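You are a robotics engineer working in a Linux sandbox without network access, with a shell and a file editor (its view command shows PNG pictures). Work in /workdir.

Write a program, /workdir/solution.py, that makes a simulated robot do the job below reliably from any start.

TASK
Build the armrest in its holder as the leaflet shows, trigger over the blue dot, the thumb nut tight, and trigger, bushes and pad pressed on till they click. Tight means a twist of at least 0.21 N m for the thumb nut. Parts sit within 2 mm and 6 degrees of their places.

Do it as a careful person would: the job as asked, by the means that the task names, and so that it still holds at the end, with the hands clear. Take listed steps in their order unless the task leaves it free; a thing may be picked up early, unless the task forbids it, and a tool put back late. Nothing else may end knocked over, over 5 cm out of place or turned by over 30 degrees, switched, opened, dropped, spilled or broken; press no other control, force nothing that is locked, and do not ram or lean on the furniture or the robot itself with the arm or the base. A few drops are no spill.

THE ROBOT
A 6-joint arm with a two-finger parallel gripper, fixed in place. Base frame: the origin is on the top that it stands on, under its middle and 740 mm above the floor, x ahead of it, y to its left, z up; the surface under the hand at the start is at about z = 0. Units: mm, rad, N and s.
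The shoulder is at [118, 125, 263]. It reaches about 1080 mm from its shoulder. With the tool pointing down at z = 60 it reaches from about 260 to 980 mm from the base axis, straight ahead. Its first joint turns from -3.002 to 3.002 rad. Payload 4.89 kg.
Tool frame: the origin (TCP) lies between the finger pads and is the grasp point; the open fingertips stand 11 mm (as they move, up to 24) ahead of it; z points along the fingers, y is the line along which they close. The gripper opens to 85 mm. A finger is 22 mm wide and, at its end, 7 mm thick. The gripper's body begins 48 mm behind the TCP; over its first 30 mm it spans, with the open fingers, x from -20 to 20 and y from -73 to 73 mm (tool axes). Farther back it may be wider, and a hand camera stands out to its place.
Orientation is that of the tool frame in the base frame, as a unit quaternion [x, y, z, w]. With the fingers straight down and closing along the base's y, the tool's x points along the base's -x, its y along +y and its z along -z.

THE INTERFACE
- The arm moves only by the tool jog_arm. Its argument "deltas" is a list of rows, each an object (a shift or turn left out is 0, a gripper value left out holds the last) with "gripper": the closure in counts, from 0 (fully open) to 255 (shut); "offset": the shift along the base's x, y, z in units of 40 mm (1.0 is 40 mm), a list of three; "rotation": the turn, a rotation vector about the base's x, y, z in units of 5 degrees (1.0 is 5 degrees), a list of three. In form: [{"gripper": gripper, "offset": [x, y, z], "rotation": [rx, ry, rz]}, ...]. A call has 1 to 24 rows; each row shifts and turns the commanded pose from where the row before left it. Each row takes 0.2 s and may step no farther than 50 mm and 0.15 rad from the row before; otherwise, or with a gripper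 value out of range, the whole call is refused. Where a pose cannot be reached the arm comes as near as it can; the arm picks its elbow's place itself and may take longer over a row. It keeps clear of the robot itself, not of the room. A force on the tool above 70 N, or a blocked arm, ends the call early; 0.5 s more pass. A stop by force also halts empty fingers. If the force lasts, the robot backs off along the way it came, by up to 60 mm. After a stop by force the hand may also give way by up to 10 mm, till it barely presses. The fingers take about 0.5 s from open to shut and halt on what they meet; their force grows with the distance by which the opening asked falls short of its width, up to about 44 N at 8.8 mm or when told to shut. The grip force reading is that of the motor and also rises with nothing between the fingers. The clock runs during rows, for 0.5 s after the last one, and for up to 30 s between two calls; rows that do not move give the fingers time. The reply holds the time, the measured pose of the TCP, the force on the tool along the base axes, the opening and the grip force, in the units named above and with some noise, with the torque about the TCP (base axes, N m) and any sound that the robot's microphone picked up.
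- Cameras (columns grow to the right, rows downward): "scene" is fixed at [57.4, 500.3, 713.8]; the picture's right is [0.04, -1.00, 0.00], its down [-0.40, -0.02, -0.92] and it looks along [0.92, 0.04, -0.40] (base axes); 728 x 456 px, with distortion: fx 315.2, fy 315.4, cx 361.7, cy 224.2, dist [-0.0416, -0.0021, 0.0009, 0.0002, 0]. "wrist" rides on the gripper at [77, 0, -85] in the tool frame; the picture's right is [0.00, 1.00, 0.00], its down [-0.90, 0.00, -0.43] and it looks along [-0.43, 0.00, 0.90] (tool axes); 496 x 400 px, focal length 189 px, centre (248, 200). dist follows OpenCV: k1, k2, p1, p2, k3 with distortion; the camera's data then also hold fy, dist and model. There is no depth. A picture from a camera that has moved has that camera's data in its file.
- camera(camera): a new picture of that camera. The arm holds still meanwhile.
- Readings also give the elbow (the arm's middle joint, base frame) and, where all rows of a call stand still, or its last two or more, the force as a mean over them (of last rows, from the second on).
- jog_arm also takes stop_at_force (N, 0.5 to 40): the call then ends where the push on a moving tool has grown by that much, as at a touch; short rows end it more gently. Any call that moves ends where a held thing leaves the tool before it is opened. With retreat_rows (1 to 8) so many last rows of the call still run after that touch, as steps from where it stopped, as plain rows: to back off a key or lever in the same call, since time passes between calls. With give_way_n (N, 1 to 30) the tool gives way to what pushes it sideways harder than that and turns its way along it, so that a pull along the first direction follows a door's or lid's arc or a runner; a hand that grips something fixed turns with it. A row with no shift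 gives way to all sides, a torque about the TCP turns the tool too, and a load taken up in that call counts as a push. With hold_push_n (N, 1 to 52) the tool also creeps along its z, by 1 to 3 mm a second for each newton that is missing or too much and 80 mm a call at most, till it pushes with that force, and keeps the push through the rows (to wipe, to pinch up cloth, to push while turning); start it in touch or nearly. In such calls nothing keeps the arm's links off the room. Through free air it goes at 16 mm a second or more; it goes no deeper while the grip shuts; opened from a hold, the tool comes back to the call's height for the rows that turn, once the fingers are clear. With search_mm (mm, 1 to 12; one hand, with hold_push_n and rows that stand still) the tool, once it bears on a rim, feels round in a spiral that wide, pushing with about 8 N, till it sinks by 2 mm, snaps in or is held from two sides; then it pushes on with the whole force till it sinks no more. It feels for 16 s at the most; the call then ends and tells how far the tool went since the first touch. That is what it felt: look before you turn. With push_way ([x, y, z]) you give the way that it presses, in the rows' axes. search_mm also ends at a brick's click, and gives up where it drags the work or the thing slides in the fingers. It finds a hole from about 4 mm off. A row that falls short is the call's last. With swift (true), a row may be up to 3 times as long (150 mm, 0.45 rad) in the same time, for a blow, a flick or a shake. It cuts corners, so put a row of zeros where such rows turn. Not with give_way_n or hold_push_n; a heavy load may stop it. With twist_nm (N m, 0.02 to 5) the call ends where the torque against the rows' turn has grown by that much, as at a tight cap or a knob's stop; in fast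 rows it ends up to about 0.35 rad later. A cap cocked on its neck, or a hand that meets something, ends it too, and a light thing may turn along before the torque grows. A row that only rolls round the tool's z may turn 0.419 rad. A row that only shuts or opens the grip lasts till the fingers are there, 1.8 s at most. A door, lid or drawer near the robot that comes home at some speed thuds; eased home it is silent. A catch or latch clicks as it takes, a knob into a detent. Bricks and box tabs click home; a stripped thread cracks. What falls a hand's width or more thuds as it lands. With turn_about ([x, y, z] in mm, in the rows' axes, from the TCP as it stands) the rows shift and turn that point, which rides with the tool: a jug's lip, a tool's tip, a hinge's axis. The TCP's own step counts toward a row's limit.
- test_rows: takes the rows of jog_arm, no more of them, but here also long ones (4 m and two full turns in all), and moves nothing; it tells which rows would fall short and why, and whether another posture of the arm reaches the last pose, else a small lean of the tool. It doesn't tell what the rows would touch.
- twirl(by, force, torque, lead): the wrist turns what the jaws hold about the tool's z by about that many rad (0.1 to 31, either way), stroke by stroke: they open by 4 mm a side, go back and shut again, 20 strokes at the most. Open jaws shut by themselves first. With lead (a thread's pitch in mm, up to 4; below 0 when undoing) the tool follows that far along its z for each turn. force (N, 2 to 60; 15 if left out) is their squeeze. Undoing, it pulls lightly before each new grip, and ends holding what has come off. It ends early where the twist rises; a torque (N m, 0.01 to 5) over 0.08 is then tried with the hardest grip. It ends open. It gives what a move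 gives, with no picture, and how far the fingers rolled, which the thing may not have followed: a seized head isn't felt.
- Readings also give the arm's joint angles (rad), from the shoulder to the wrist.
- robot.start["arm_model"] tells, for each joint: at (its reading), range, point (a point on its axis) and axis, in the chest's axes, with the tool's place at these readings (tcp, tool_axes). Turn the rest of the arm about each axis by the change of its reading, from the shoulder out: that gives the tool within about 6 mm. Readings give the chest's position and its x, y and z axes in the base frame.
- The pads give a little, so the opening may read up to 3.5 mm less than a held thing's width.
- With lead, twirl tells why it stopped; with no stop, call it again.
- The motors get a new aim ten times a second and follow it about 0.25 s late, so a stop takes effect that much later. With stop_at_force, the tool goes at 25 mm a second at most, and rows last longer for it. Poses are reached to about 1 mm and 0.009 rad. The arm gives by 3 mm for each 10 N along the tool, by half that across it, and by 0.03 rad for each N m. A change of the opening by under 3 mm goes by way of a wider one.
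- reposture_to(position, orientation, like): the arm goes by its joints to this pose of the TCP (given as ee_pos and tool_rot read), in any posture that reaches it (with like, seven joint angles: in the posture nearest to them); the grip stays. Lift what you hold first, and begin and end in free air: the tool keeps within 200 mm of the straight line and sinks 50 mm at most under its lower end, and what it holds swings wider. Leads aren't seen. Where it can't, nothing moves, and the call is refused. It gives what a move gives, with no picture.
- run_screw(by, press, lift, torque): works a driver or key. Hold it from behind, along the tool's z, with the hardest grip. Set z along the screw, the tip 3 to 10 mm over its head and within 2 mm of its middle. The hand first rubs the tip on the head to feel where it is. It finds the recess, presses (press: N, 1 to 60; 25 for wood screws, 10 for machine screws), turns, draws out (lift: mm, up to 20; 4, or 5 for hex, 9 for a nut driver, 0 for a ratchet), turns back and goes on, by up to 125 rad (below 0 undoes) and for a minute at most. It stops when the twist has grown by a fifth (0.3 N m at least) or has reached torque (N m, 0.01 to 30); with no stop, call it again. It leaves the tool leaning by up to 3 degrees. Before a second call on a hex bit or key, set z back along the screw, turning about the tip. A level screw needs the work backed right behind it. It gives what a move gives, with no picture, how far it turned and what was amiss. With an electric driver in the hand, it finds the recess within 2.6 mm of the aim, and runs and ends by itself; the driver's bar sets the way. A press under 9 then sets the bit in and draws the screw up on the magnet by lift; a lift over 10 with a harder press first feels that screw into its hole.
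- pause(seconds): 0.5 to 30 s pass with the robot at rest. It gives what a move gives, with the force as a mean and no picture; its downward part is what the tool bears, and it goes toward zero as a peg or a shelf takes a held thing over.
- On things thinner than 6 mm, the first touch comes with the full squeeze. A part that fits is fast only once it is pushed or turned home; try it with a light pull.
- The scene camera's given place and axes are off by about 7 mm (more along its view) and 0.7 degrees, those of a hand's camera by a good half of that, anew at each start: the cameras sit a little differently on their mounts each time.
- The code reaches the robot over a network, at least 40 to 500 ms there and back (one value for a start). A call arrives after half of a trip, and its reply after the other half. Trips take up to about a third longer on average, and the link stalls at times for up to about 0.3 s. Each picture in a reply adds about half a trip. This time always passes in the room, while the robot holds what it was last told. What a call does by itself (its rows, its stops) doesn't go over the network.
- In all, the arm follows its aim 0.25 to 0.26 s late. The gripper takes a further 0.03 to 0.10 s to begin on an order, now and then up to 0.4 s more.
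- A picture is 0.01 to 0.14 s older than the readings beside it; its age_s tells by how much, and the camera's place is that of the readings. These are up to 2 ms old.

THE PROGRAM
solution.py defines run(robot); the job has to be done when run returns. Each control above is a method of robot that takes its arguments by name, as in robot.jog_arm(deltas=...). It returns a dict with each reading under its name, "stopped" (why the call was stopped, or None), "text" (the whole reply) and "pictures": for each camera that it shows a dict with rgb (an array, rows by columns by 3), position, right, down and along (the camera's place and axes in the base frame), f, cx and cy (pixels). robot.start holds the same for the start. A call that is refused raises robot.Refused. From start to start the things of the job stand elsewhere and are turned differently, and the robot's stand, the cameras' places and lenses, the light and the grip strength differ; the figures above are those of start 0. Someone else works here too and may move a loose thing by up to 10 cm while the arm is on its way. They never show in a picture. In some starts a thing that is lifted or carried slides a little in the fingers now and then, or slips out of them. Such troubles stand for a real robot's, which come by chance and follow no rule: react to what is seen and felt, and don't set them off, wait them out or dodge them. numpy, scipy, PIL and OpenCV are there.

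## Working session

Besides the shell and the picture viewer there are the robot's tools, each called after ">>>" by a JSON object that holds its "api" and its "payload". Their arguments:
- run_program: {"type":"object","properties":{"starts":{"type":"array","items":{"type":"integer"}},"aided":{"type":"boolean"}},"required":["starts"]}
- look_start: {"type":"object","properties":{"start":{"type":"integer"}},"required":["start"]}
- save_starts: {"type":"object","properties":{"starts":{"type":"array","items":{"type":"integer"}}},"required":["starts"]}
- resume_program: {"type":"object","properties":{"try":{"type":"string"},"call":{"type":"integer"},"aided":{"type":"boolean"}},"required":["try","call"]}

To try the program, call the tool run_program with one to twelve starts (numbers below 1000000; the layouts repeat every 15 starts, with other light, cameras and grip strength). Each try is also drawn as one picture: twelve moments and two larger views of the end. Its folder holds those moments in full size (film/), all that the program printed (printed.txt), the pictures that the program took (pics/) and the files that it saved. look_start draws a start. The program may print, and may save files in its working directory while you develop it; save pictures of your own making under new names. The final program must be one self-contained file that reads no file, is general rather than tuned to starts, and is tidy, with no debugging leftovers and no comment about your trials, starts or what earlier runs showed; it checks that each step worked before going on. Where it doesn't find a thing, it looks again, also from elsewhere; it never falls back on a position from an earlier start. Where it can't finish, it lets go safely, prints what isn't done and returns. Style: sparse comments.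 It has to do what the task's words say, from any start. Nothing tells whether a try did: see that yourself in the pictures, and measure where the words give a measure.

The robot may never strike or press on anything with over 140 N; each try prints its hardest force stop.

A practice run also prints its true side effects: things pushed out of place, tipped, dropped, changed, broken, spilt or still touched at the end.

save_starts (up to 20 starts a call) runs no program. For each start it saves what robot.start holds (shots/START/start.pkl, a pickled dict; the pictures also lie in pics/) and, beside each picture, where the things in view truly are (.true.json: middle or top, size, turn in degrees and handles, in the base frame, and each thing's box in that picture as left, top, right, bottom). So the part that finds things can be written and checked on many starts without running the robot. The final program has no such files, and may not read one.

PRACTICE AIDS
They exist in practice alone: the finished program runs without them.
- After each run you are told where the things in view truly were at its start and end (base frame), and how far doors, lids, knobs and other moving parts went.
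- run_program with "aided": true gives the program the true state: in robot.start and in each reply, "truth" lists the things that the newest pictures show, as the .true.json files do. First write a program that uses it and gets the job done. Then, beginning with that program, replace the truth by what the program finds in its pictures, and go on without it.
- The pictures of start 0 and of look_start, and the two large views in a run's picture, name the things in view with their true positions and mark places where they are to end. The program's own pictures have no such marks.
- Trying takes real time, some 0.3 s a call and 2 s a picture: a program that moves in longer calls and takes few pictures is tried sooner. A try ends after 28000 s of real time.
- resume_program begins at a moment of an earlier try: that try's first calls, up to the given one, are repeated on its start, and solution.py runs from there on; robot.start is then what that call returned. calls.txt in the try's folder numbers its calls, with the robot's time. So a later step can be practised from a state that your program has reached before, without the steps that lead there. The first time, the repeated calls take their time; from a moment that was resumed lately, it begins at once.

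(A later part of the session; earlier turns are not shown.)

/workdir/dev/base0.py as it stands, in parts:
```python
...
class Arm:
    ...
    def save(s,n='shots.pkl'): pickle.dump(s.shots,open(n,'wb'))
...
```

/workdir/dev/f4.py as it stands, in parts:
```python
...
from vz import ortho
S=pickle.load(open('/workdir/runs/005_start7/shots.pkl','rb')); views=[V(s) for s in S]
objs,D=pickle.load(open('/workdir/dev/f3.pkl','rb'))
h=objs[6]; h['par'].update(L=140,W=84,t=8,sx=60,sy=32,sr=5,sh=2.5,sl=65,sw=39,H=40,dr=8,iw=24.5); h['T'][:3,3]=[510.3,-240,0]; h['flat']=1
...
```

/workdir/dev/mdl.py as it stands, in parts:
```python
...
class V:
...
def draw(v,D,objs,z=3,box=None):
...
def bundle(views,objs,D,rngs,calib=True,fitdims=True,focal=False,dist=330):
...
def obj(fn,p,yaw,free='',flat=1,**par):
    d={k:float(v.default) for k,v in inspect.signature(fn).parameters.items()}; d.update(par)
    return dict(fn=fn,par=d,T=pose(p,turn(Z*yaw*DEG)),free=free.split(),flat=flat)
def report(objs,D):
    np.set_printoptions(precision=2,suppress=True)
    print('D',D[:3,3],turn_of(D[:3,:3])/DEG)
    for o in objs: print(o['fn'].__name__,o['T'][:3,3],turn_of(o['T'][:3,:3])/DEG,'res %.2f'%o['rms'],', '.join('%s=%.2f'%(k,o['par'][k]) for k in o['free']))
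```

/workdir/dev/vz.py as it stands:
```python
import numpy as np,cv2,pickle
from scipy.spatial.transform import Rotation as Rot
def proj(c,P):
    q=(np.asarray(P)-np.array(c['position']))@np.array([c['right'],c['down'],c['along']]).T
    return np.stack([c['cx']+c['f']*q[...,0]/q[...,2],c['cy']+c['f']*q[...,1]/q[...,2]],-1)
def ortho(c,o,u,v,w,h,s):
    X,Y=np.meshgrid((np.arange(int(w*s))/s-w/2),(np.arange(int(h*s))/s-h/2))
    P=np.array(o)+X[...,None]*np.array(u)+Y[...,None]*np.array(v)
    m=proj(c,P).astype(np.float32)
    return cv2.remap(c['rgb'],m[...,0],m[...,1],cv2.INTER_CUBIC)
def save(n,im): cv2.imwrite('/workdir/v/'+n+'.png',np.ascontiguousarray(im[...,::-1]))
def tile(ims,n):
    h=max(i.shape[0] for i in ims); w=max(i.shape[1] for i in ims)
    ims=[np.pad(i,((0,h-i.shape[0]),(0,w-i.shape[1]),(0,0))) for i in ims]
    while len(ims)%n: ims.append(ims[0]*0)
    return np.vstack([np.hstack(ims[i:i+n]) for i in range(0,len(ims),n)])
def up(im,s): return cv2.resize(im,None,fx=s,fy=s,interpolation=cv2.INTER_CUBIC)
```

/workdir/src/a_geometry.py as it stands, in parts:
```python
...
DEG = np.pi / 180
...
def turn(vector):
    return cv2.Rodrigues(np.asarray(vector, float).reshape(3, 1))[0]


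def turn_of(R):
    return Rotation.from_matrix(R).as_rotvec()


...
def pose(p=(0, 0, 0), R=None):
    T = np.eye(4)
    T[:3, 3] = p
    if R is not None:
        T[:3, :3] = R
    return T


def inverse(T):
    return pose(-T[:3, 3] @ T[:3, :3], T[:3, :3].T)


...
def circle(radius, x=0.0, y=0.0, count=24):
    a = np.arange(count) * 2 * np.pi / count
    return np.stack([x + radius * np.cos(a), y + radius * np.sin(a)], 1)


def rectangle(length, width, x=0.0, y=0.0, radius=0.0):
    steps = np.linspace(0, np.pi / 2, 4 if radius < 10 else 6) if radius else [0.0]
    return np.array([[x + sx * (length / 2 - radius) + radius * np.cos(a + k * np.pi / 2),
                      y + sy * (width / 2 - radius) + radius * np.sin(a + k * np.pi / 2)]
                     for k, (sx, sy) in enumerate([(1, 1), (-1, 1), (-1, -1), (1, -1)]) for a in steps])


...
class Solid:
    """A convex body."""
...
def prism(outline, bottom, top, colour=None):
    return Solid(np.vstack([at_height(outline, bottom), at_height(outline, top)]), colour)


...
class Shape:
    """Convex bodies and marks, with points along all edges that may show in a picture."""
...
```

View /workdir/v/a.png

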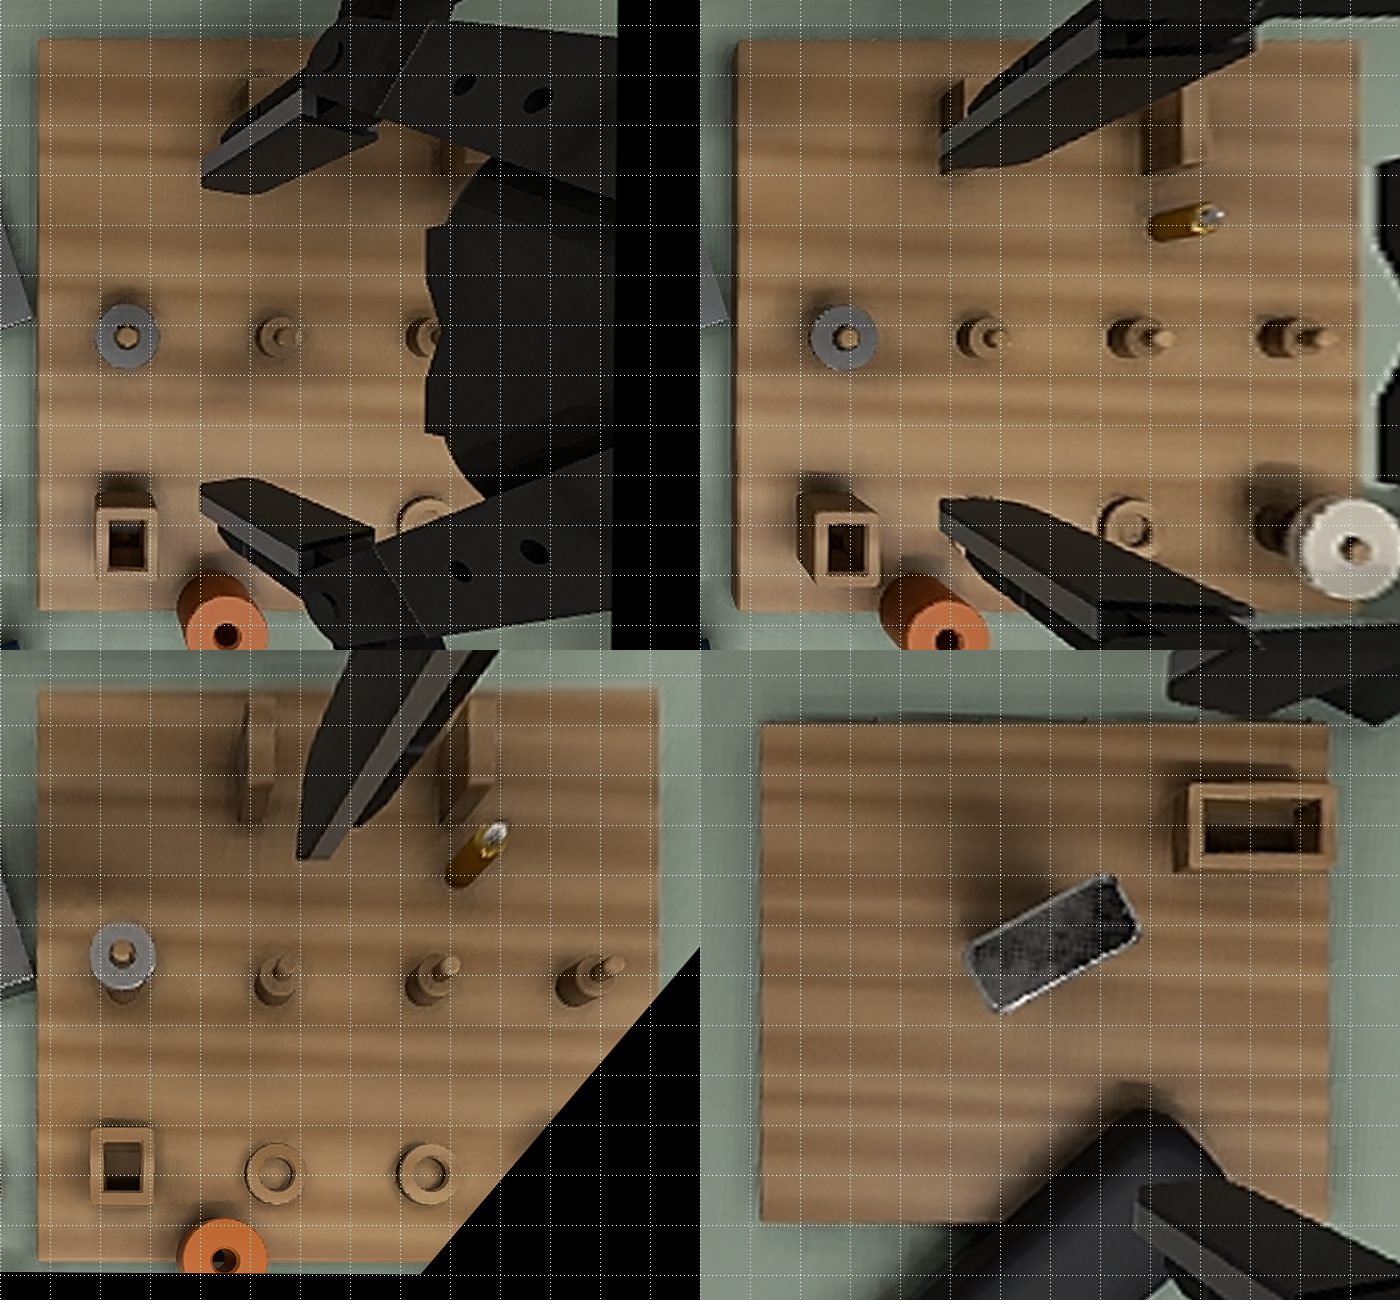

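```bash
cd /workdir/dev; cat > f5.py <<'E'
from mdl import *
S=pickle.load(open('/workdir/runs/005_start7/shots.pkl','rb')); views=[V(s) for s in S]
objs,D=pickle.load(open('/workdir/dev/f3.pkl','rb'))
def pb(py=-5,r1=8,h1=18,p1=24,r2=8,h2=18,p2=27,pr=3.5,qy=-80,rr=12,rh=16,nl=24,nw=30,nh=28,ax=40,aw=10,ay=80,al=40,ah=24,wr=7,gr=9):
    s=[prism(rectangle(250,230),0,11.5),prism(circle(r1,-30,py,16),11.5,h1),prism(circle(pr,-30,py,12),h1,p1),prism(rectangle(nl,nw,-90,qy),11.5,nh),prism(circle(wr,-90,py,16),11.5,24),prism(circle(gr,90,qy,16),11.5,24)]
    for x in(30,90): s+=[prism(circle(r2,x,py,16),11.5,h2),prism(circle(pr,x,py,12),h2,p2)]
    for k in(-1,1): s+=[prism(circle(rr,30*k,qy),11.5,rh),prism(rectangle(aw,al,k*ax,ay),11.5,ah)]
    return Shape(s,[],3)
def sb(x=92,y=66,l=58,w=34,h=37): return Shape([prism(rectangle(250,220),0,11.5),prism(rectangle(l,w,x,y),11.5,h)],[],3)
a=obj(pb,[260.1,-340.1,0],-179.84,'py r1 h1 p1 r2 h2 p2 pr qy rr rh nl nw nh ax aw ay al ah wr gr'); b=obj(sb,[809.6,-265.7,0],-176.76,'x y l w h')
bundle(views,[a,b,objs[10],objs[8]],D,[4,4,3,3,2,2,2],calib=False,dist=400); report([a,b],D)
def leaflet(L=420,d=193,h=265): return Shape([Solid([[x,y,z] for x in(-L/2,L/2) for y,z in((-d/2,0),(d/2,h),(d/2,h-2),(-d/2+2,0))])],[],8)
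def carton(): return Shape([prism(rectangle(140,100),0,70)],[],5)
l=obj(leaflet,[386,-597,0],-178,'L d h'); bundle(views,[l],D,[8,6,4,4,3,3],calib=False,dist=600); report([l],D)
ims=[draw(v,D,[(o['sh'],o['T']) for o in (a,b,l)],1.5) for v in [views[i] for i in (10,11,-7,-6)]]
save('a',tile(ims,2))
E
time python3 f5.py
```

```text
D [-2.    0.26 -5.  ] [-0.01 -0.02  0.08]
pb [ 260.15 -340.05    0.  ] [   0.      0.   -179.91] res 0.38 py=-4.93, r1=7.86, h1=17.94, p1=22.56, r2=7.88, h2=17.99, p2=26.70, pr=3.22, qy=-80.04, rr=11.73, rh=14.61, nl=22.35, nw=26.35, nh=27.72, ax=40.28, aw=9.28, ay=78.72, al=38.54, ah=23.52, wr=6.62, gr=9.62
sb [ 809.82 -265.66    0.  ] [  -0.     -0.   -176.77] res 0.37 x=92.41, y=65.57, l=61.26, w=34.46, h=36.87
D [-2.    0.26 -5.  ] [-0.01 -0.02  0.08]
leaflet [ 384.03 -588.38    0.  ] [   0.     0.  -177.5] res 0.76 L=426.21, d=181.00, h=277.00
real	0m12.395s
user	0m12.303s
sys	0m0.268s
```

View /workdir/v/a.png

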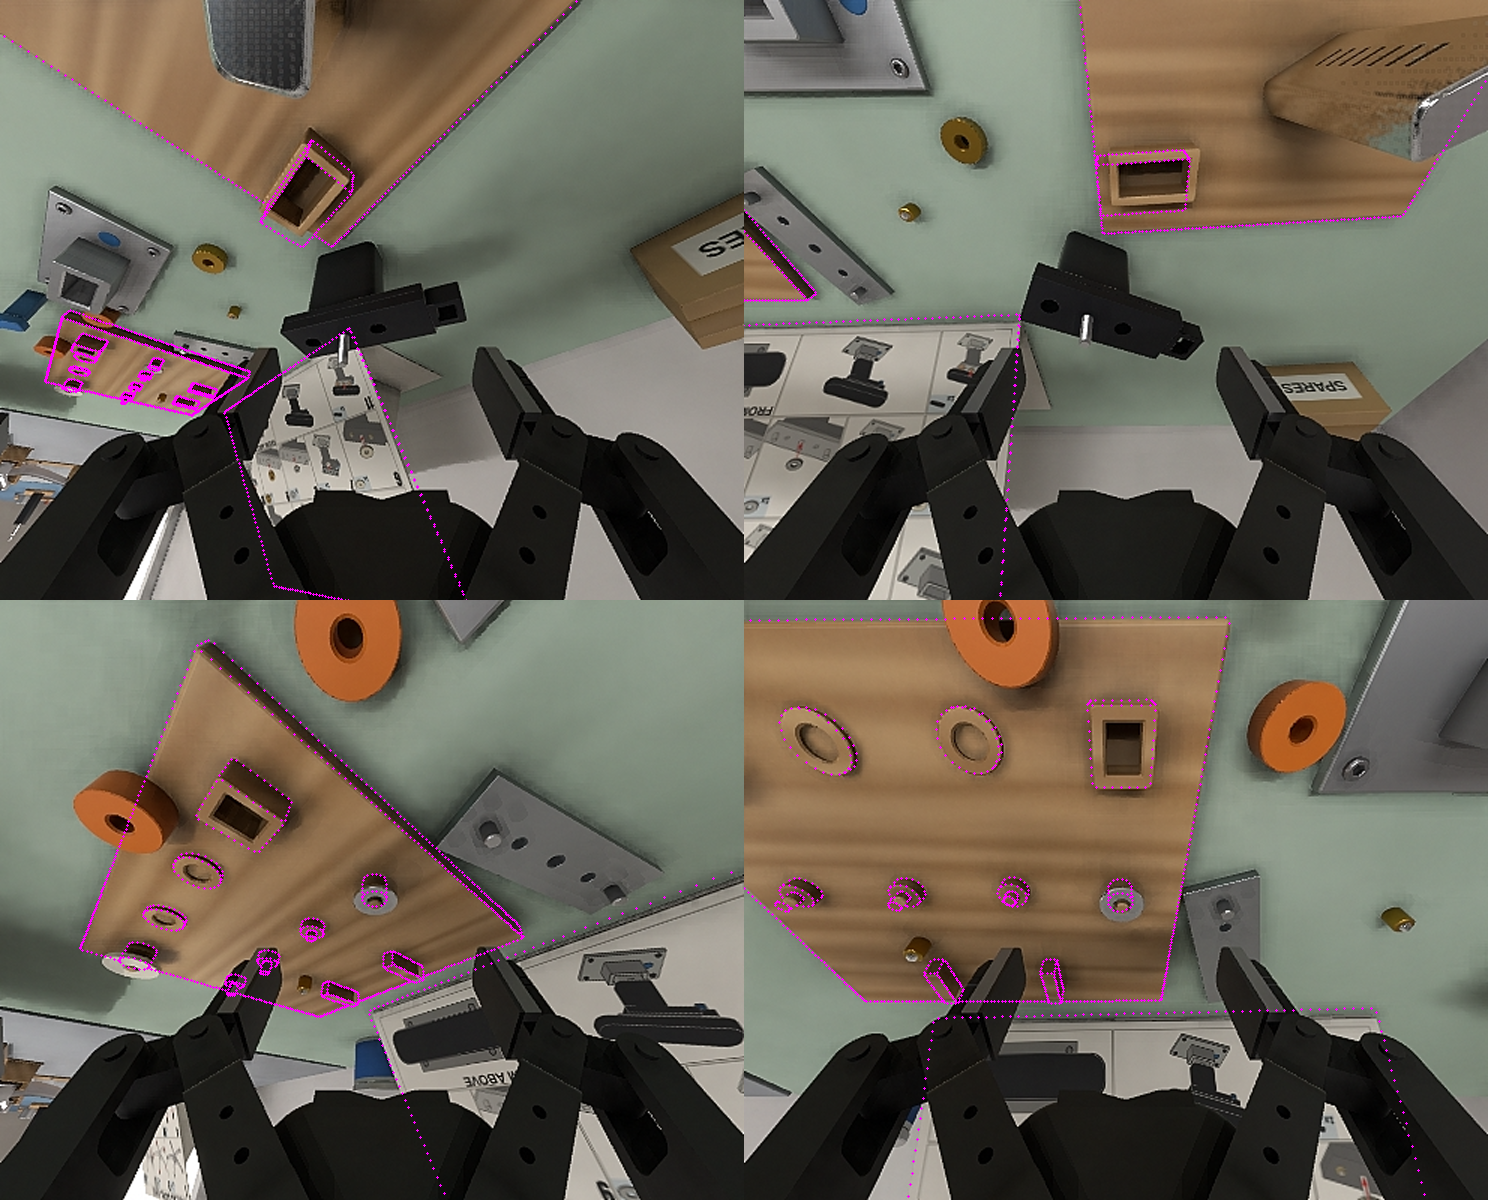

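```bash
cd /workdir/dev; cat > f6.py <<'E'
from mdl import *
S=pickle.load(open('/workdir/runs/005_start7/shots.pkl','rb')); views=[V(s) for s in S]
objs,D=pickle.load(open('/workdir/dev/f3.pkl','rb'))
def sb(x=85,y=70,l=57,w=32,h=37): return Shape([prism(rectangle(250,220),0,11.5),prism(rectangle(l,w,x,y),11.5,h)],[],3)
b=obj(sb,[809.6,-265.7,0],-176.76,'x y l w h'); bundle(views,[b],D,[4,4,3,3,2,2,2],calib=False,dist=400); report([b],D)
M=np.array([inverse(pose(s['p'],s['R']))@v.G for s,v in zip(S,views)]); print(M.mean(0).round(4),M[:,:3,3].std(0))
MOUNT=pose(M[:,:3,3].mean(0),Rotation.from_matrix(M[:,:3,:3]).mean().as_matrix()); print(Rotation.from_matrix(MOUNT[:3,:3]).as_euler('ZYX',degrees=True))
def tip(w): return 11+np.sqrt(57.5**2-(37-(85.4-w)/2)**2)-44
def box(x,y0,y1,z0,z1): return prism(rectangle(2*x,abs(y1-y0),0,(y0+y1)/2),z0,z1)
def link(x,pts,r): 
    return Solid([[sx*x,y+r*np.cos(a),z+r*np.sin(a)] for sx in(-1,1) for y,z in pts for a in np.arange(8)*np.pi/4])
def hand(w):
    t=tip(w); h=w/2; sol=[]
    phi=np.arctan2(44,37); phi=np.arctan2(t-11+44,37-(85.4-w)/2)-phi
    for s in(-1,1):
        j=(s*(h+7.5),t-44.5); k=(s*(h+25.5),t-51); d=(s*(30.6+31.5*np.cos(phi)+3.7*np.sin(phi)),-83.5+31.5*np.sin(phi)-3.7*np.cos(phi))
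        sol+=[box(11,s*h,s*(h+7),t-37.5,t),Solid([[sx*7.5,s*(h+y),t-z] for sx in(-1,1) for y,z in((7,2),(9.5,2),(14,20),(14,40),(7,40))]),link(19.5,[j,(s*13.2,-77.5)],6),link(13.5,[k,d],6),link(7.5,[j,k],6)]
    sol+=[box(14,-19,19,-80,-48)]
    return Shape(sol,[],1.5)
v=views[0]; v.G=MOUNT; med=np.median([x.rgb for x in views],0).astype('uint8'); v.rgb=(255*(med/255)**.5).astype('uint8')
a=draw(v,D,[(hand(85.2),np.eye(4))],4)[850:]
S=pickle.load(open('/workdir/runs/006_start12/shots.pkl','rb'))
v=V(S[3]); v.G=MOUNT; v.rgb=(255*(v.rgb/255)**.5).astype('uint8'); b=draw(v,pose([0,0,0]),[(hand(27.9),np.eye(4))],4)[820:]
save('a',np.vstack([a,b]))
E
time python3 f6.py
```

```text
D [-2.    0.26 -5.  ] [-0.01 -0.02  0.08]
sb [ 809.81 -265.66    0.  ] [  -0.     -0.   -176.77] res 0.38 x=85.33, y=68.43, l=58.22, w=31.35, h=35.78
[[ -0.    -0.9   -0.43  76.83]
 [  1.    -0.    -0.     0.04]
 [  0.    -0.43   0.9  -84.75]
 [  0.     0.     0.     1.  ]] [0.43 0.4  0.17]
[ 90.06  -0.01 -25.5 ]
real	0m2.303s
user	0m2.067s
sys	0m0.340s
```

View /workdir/v/a.png

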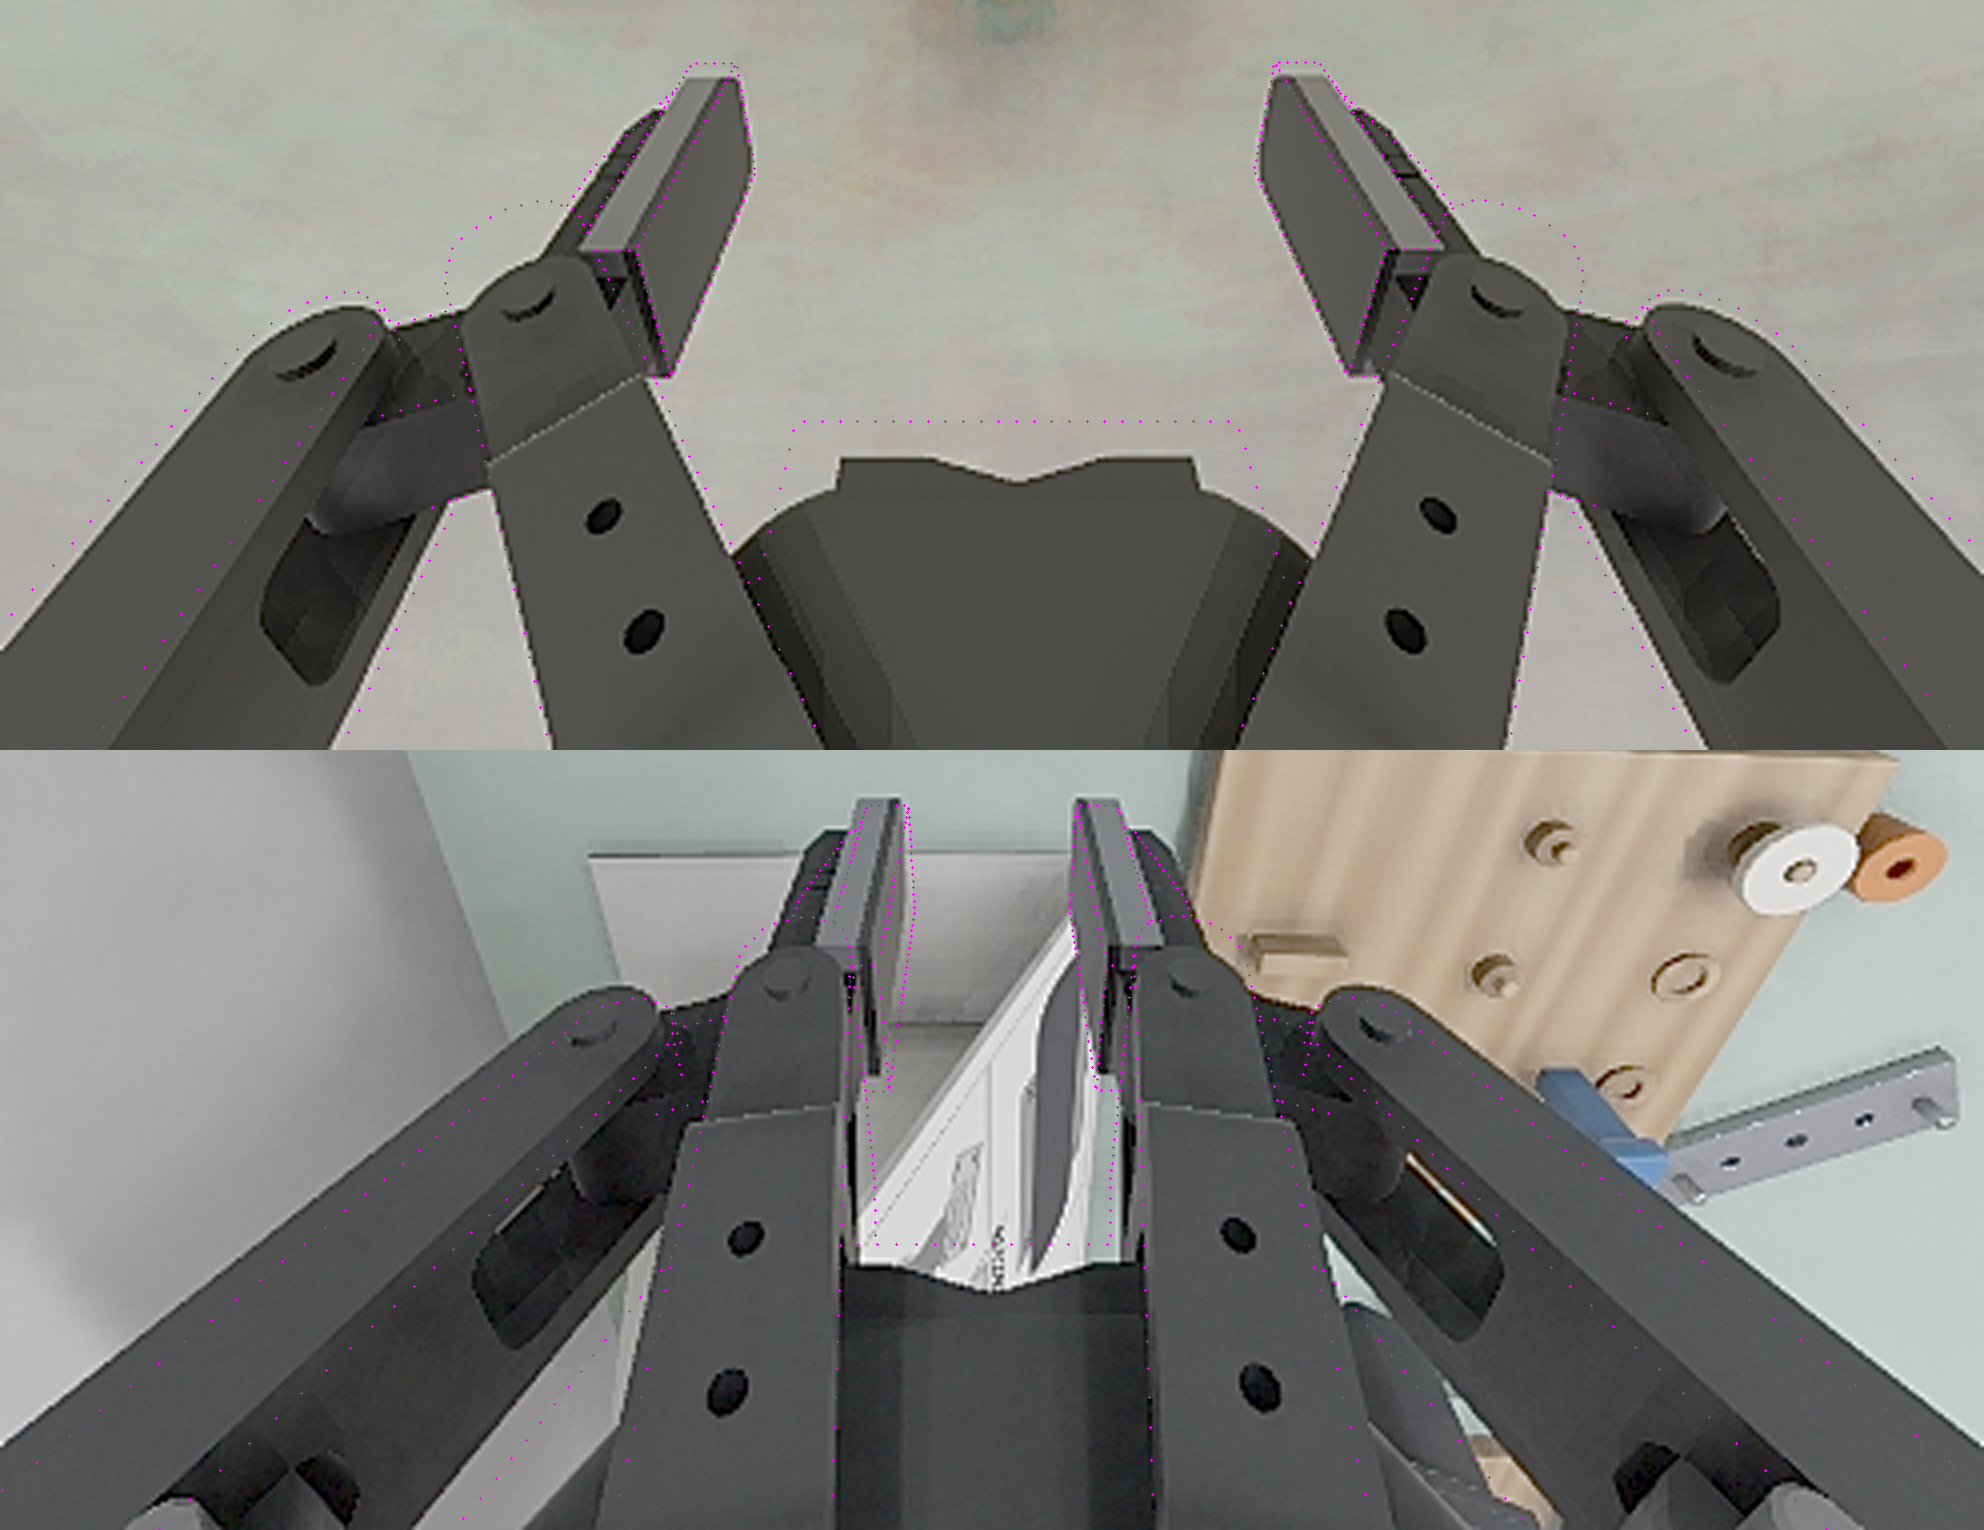

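```bash
cd /workdir/dev; cat > f7.py <<'E'
from mdl import *
np.set_printoptions(precision=2,suppress=True)
S=pickle.load(open('/workdir/runs/005_start7/shots.pkl','rb')); views=[V(s) for s in S]
objs,D=pickle.load(open('/workdir/dev/f3.pkl','rb'))
MOUNT=pose([77,0,-85],turn(Z*np.pi/2)@turn(-X*25.5*DEG))
objs=[objs[i] for i in (0,1,2,3,4,5,7,8,9)]
import copy
for i in (0,1,2,3,4,9,10,11,12,17,18,19,20,21,40,41,42,43):
    s,v=S[i],views[i]; Tt=pose(s['p'],s['R']); Tc=v.G@inverse(MOUNT)
    print(i,Tc[:3,3]-Tt[:3,3],turn_of(Tc[:3,:3]@Tt[:3,:3].T)/DEG,s['age_s'])
for mode in (0,1):
    if mode:
        for s,v in zip(S,views): v.G=pose(s['p'],s['R'])@MOUNT
    oo=copy.deepcopy(objs); D2=bundle(views,oo,D,[3,2,2,2],fitdims=False); print(D2[:3,3],np.array([o['rms'] for o in oo]))
E
time python3 f7.py
```

```text
0 [ 0.63  0.2  -0.27] [ 0.02 -0.03 -0.09] 0.033
1 [ 0.57 -0.21 -0.5 ] [ 0.01 -0.05 -0.06] 0.044
2 [ 0.4  -0.31 -0.3 ] [-0.03 -0.01 -0.05] 0.026
3 [ 0.18 -0.6  -0.15] [ 0.06 -0.   -0.12] 0.044
4 [ 0.75 -0.44 -0.04] [ 0.04 -0.08 -0.14] 0.024
9 [-0.05  0.02 -0.46] [ 0.05 -0.04 -0.09] 0.053
10 [ 0.03 -0.55 -0.28] [-0.01 -0.   -0.05] 0.036
11 [ 0.58 -0.12 -0.08] [-0.02 -0.03  0.  ] 0.044
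12 [ 0.73 -0.42 -0.03] [ 0.09 -0.01 -0.12] 0.055
17 [ 0.44 -0.19 -0.29] [-0.05 -0.09 -0.01] 0.03
18 [ 0.42 -0.53 -0.25] [-0.01  0.04  0.01] 0.032
19 [ 0.47 -0.39 -0.22] [ 0.   -0.06 -0.01] 0.036
20 [ 0.83 -0.36 -0.32] [0.05 0.01 0.  ] 0.03
21 [ 0.68 -0.32 -0.36] [-0.   -0.03 -0.06] 0.041
40 [ 0.62  0.14 -0.05] [ 0.04  0.01 -0.  ] 0.049
41 [ 0.38  0.23 -0.19] [ 0.03  0.01 -0.05] 0.035
42 [ 0.48 -0.06 -0.24] [-0.01 -0.02 -0.05] 0.034
43 [ 0.19  0.13 -0.43] [-0.04 -0.02 -0.04] 0.023
[-2.    0.29 -4.97] [0.16 0.2  0.24 0.21 0.33 0.24 0.21 0.23 0.22]
[-1.98  0.23 -4.51] [0.2  0.23 0.27 0.24 0.3  0.3  0.23 0.2  0.26]
real	0m4.071s
user	0m4.078s
sys	0m0.172s
```

```bash
cd /workdir/dev; cat > f8.py <<'E'
from mdl import *
np.set_printoptions(precision=2,suppress=True)
MOUNT=pose([77,0,-85],turn(Z*np.pi/2)@turn(-X*25.5*DEG))
for n in ('005_start7','005_start5','004_start0'):
    S=pickle.load(open(f'/workdir/runs/{n}/shots.pkl','rb')); A=[];b=[];W=[]
    for s in S:
        v=V(s); Tt=pose(s['p'],s['R']); Tc=v.G@inverse(MOUNT); p=s['p']
        A.append(np.hstack([np.eye(3),s['R'],np.cross(Z,p-[60,0,0])[:,None]/1000])); b.append(Tc[:3,3]-Tt[:3,3]); W.append(turn_of(Tc[:3,:3]@Tt[:3,:3].T)/DEG)
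    A=np.vstack(A); b=np.hstack(b)
    for k in (3,6,7):
        x=np.linalg.lstsq(A[:,:k],b,rcond=None)[0]; print(n,x,(b-A[:,:k]@x).reshape(-1,3).std(0))
    print(np.mean(W,0),np.std(W,0))
E
python3 f8.py
```

```text
005_start7 [ 0.54 -0.18 -0.15] [0.25 0.24 0.16]
005_start7 [ 0.53 -0.17  0.26 -0.14 -0.11  0.47] [0.15 0.14 0.15]
005_start7 [ 0.53 -0.17  0.26 -0.14 -0.11  0.47  0.  ] [0.15 0.14 0.15]
[ 0.01 -0.02 -0.06] [0.05 0.04 0.04]
005_start5 [-0.42  0.67  0.07] [0.2  0.31 0.21]
005_start5 [-0.43  0.66  0.59 -0.11  0.14  0.57] [0.17 0.15 0.2 ]
005_start5 [-0.42  0.67  0.59 -0.11  0.14  0.57 -0.03] [0.17 0.15 0.2 ]
[-0.04 -0.05  0.05] [0.05 0.04 0.04]
004_start0 [-0.46  0.26  0.09] [0.15 0.11 0.24]
004_start0 [-7.82  6.07 -3.8  -6.96  7.36 -0.65] [0.15 0.11 0.23]
004_start0 [-10.54   1.86   1.11  -1.29   9.97   1.87   0.59] [0.15 0.09 0.23]
[-0.03  0.01 -0.01] [0.06 0.09 0.05]
```

```bash
cd /workdir
python3 -c "
import sys; sys.path.insert(0,'dev')
from vz import *
import glob
f=sorted(glob.glob('runs/006_start12/film/*')); print(f,cv2.imread(f[0]).shape, cv2.imread('runs/006_start12/film.png').shape)
ims=[pickle.load(open(f'shots/{i}/start.pkl','rb'))['pictures']['scene']['rgb'] for i in (2,5,7,9,13,14)]
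save('a',cv2.resize(tile(ims,3),None,fx=.85,fy=.85,interpolation=cv2.INTER_AREA))
"
```

```text
['runs/006_start12/film/00_0s.png', 'runs/006_start12/film/01_5s.png', 'runs/006_start12/film/02_16s.png', 'runs/006_start12/film/03_22s.png', 'runs/006_start12/film/04_27s.png', 'runs/006_start12/film/05_38s.png', 'runs/006_start12/film/06_43s.png', 'runs/006_start12/film/07_57s.png', 'runs/006_start12/film/08_57s.png', 'runs/006_start12/film/09_61s.png', 'runs/006_start12/film/10_68s.png', 'runs/006_start12/film/11_69s.png'] (400, 640, 3) (1000, 1280, 3)
```

View /workdir/v/a.png

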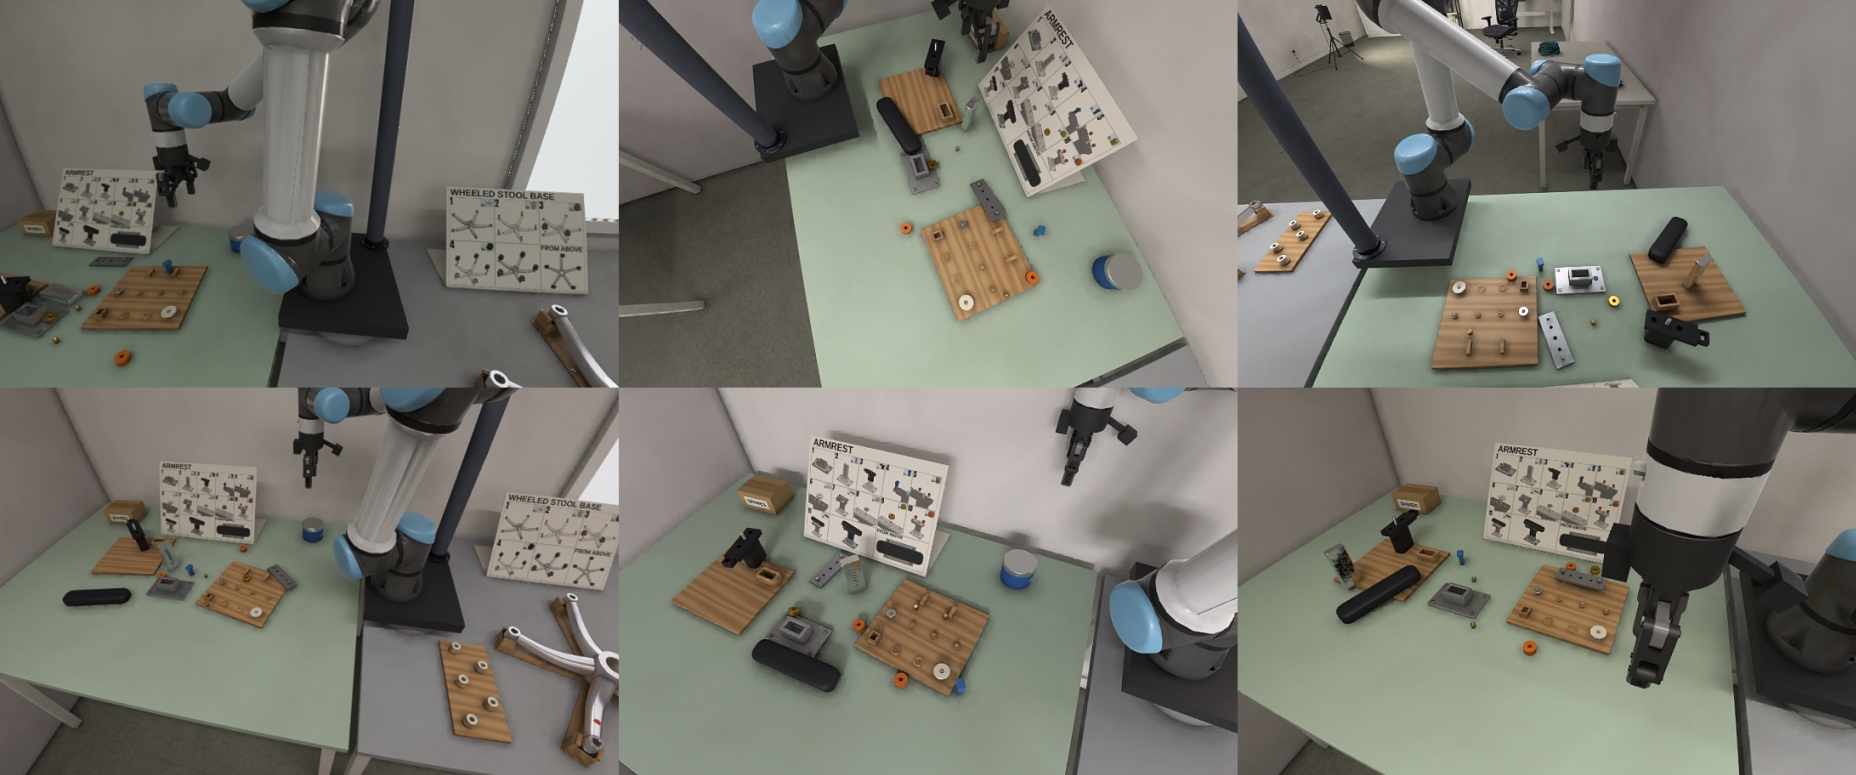

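```bash
cd /workdir; python3 -c "
import sys; sys.path.insert(0,'dev')
from vz import *
def P(c,P):
    q=(np.asarray(P)-c['position'])@np.array([c['right'],c['down'],c['along']]).T
    x=q[...,:2]/np.maximum(q[...,2:],1); r=np.minimum((x*x).sum(-1,keepdims=True),3); x=x*(1+c['dist'][0]*r+c['dist'][1]*r*r)
    return (x*c['f']+[c['cx'],c['cy']]).astype('float32')
ims=[]
for i in (5,7,9):
    c=pickle.load(open(f'shots/{i}/start.pkl','rb'))['pictures']['scene']
    X,Y=np.meshgrid(np.arange(-250,250),-np.arange(-250,250)); m=P(c,np.stack([X,Y,X*0+100],-1)); im=cv2.remap(c['rgb'],m[...,0],m[...,1],1); im=(255*(im/255)**.6).astype('uint8'); im[::50,::3]=255; im[::3,::50]=255; ims.append(im)
for i in (3,4,9):
    c=pickle.load(open(f'shots/{i}/start.pkl','rb'))['pictures']['scene']
    X,Y=np.meshgrid(np.arange(-50,450)*4,-np.arange(-250,250)*4); m=P(c,np.stack([X,Y,X*0],-1)); im=cv2.remap(c['rgb'],m[...,0],m[...,1],1); im[::50,::3]=255; im[::3,::50]=255; ims.append(im)
save('a',tile(ims,3))
"
```

```text
(no output)
```

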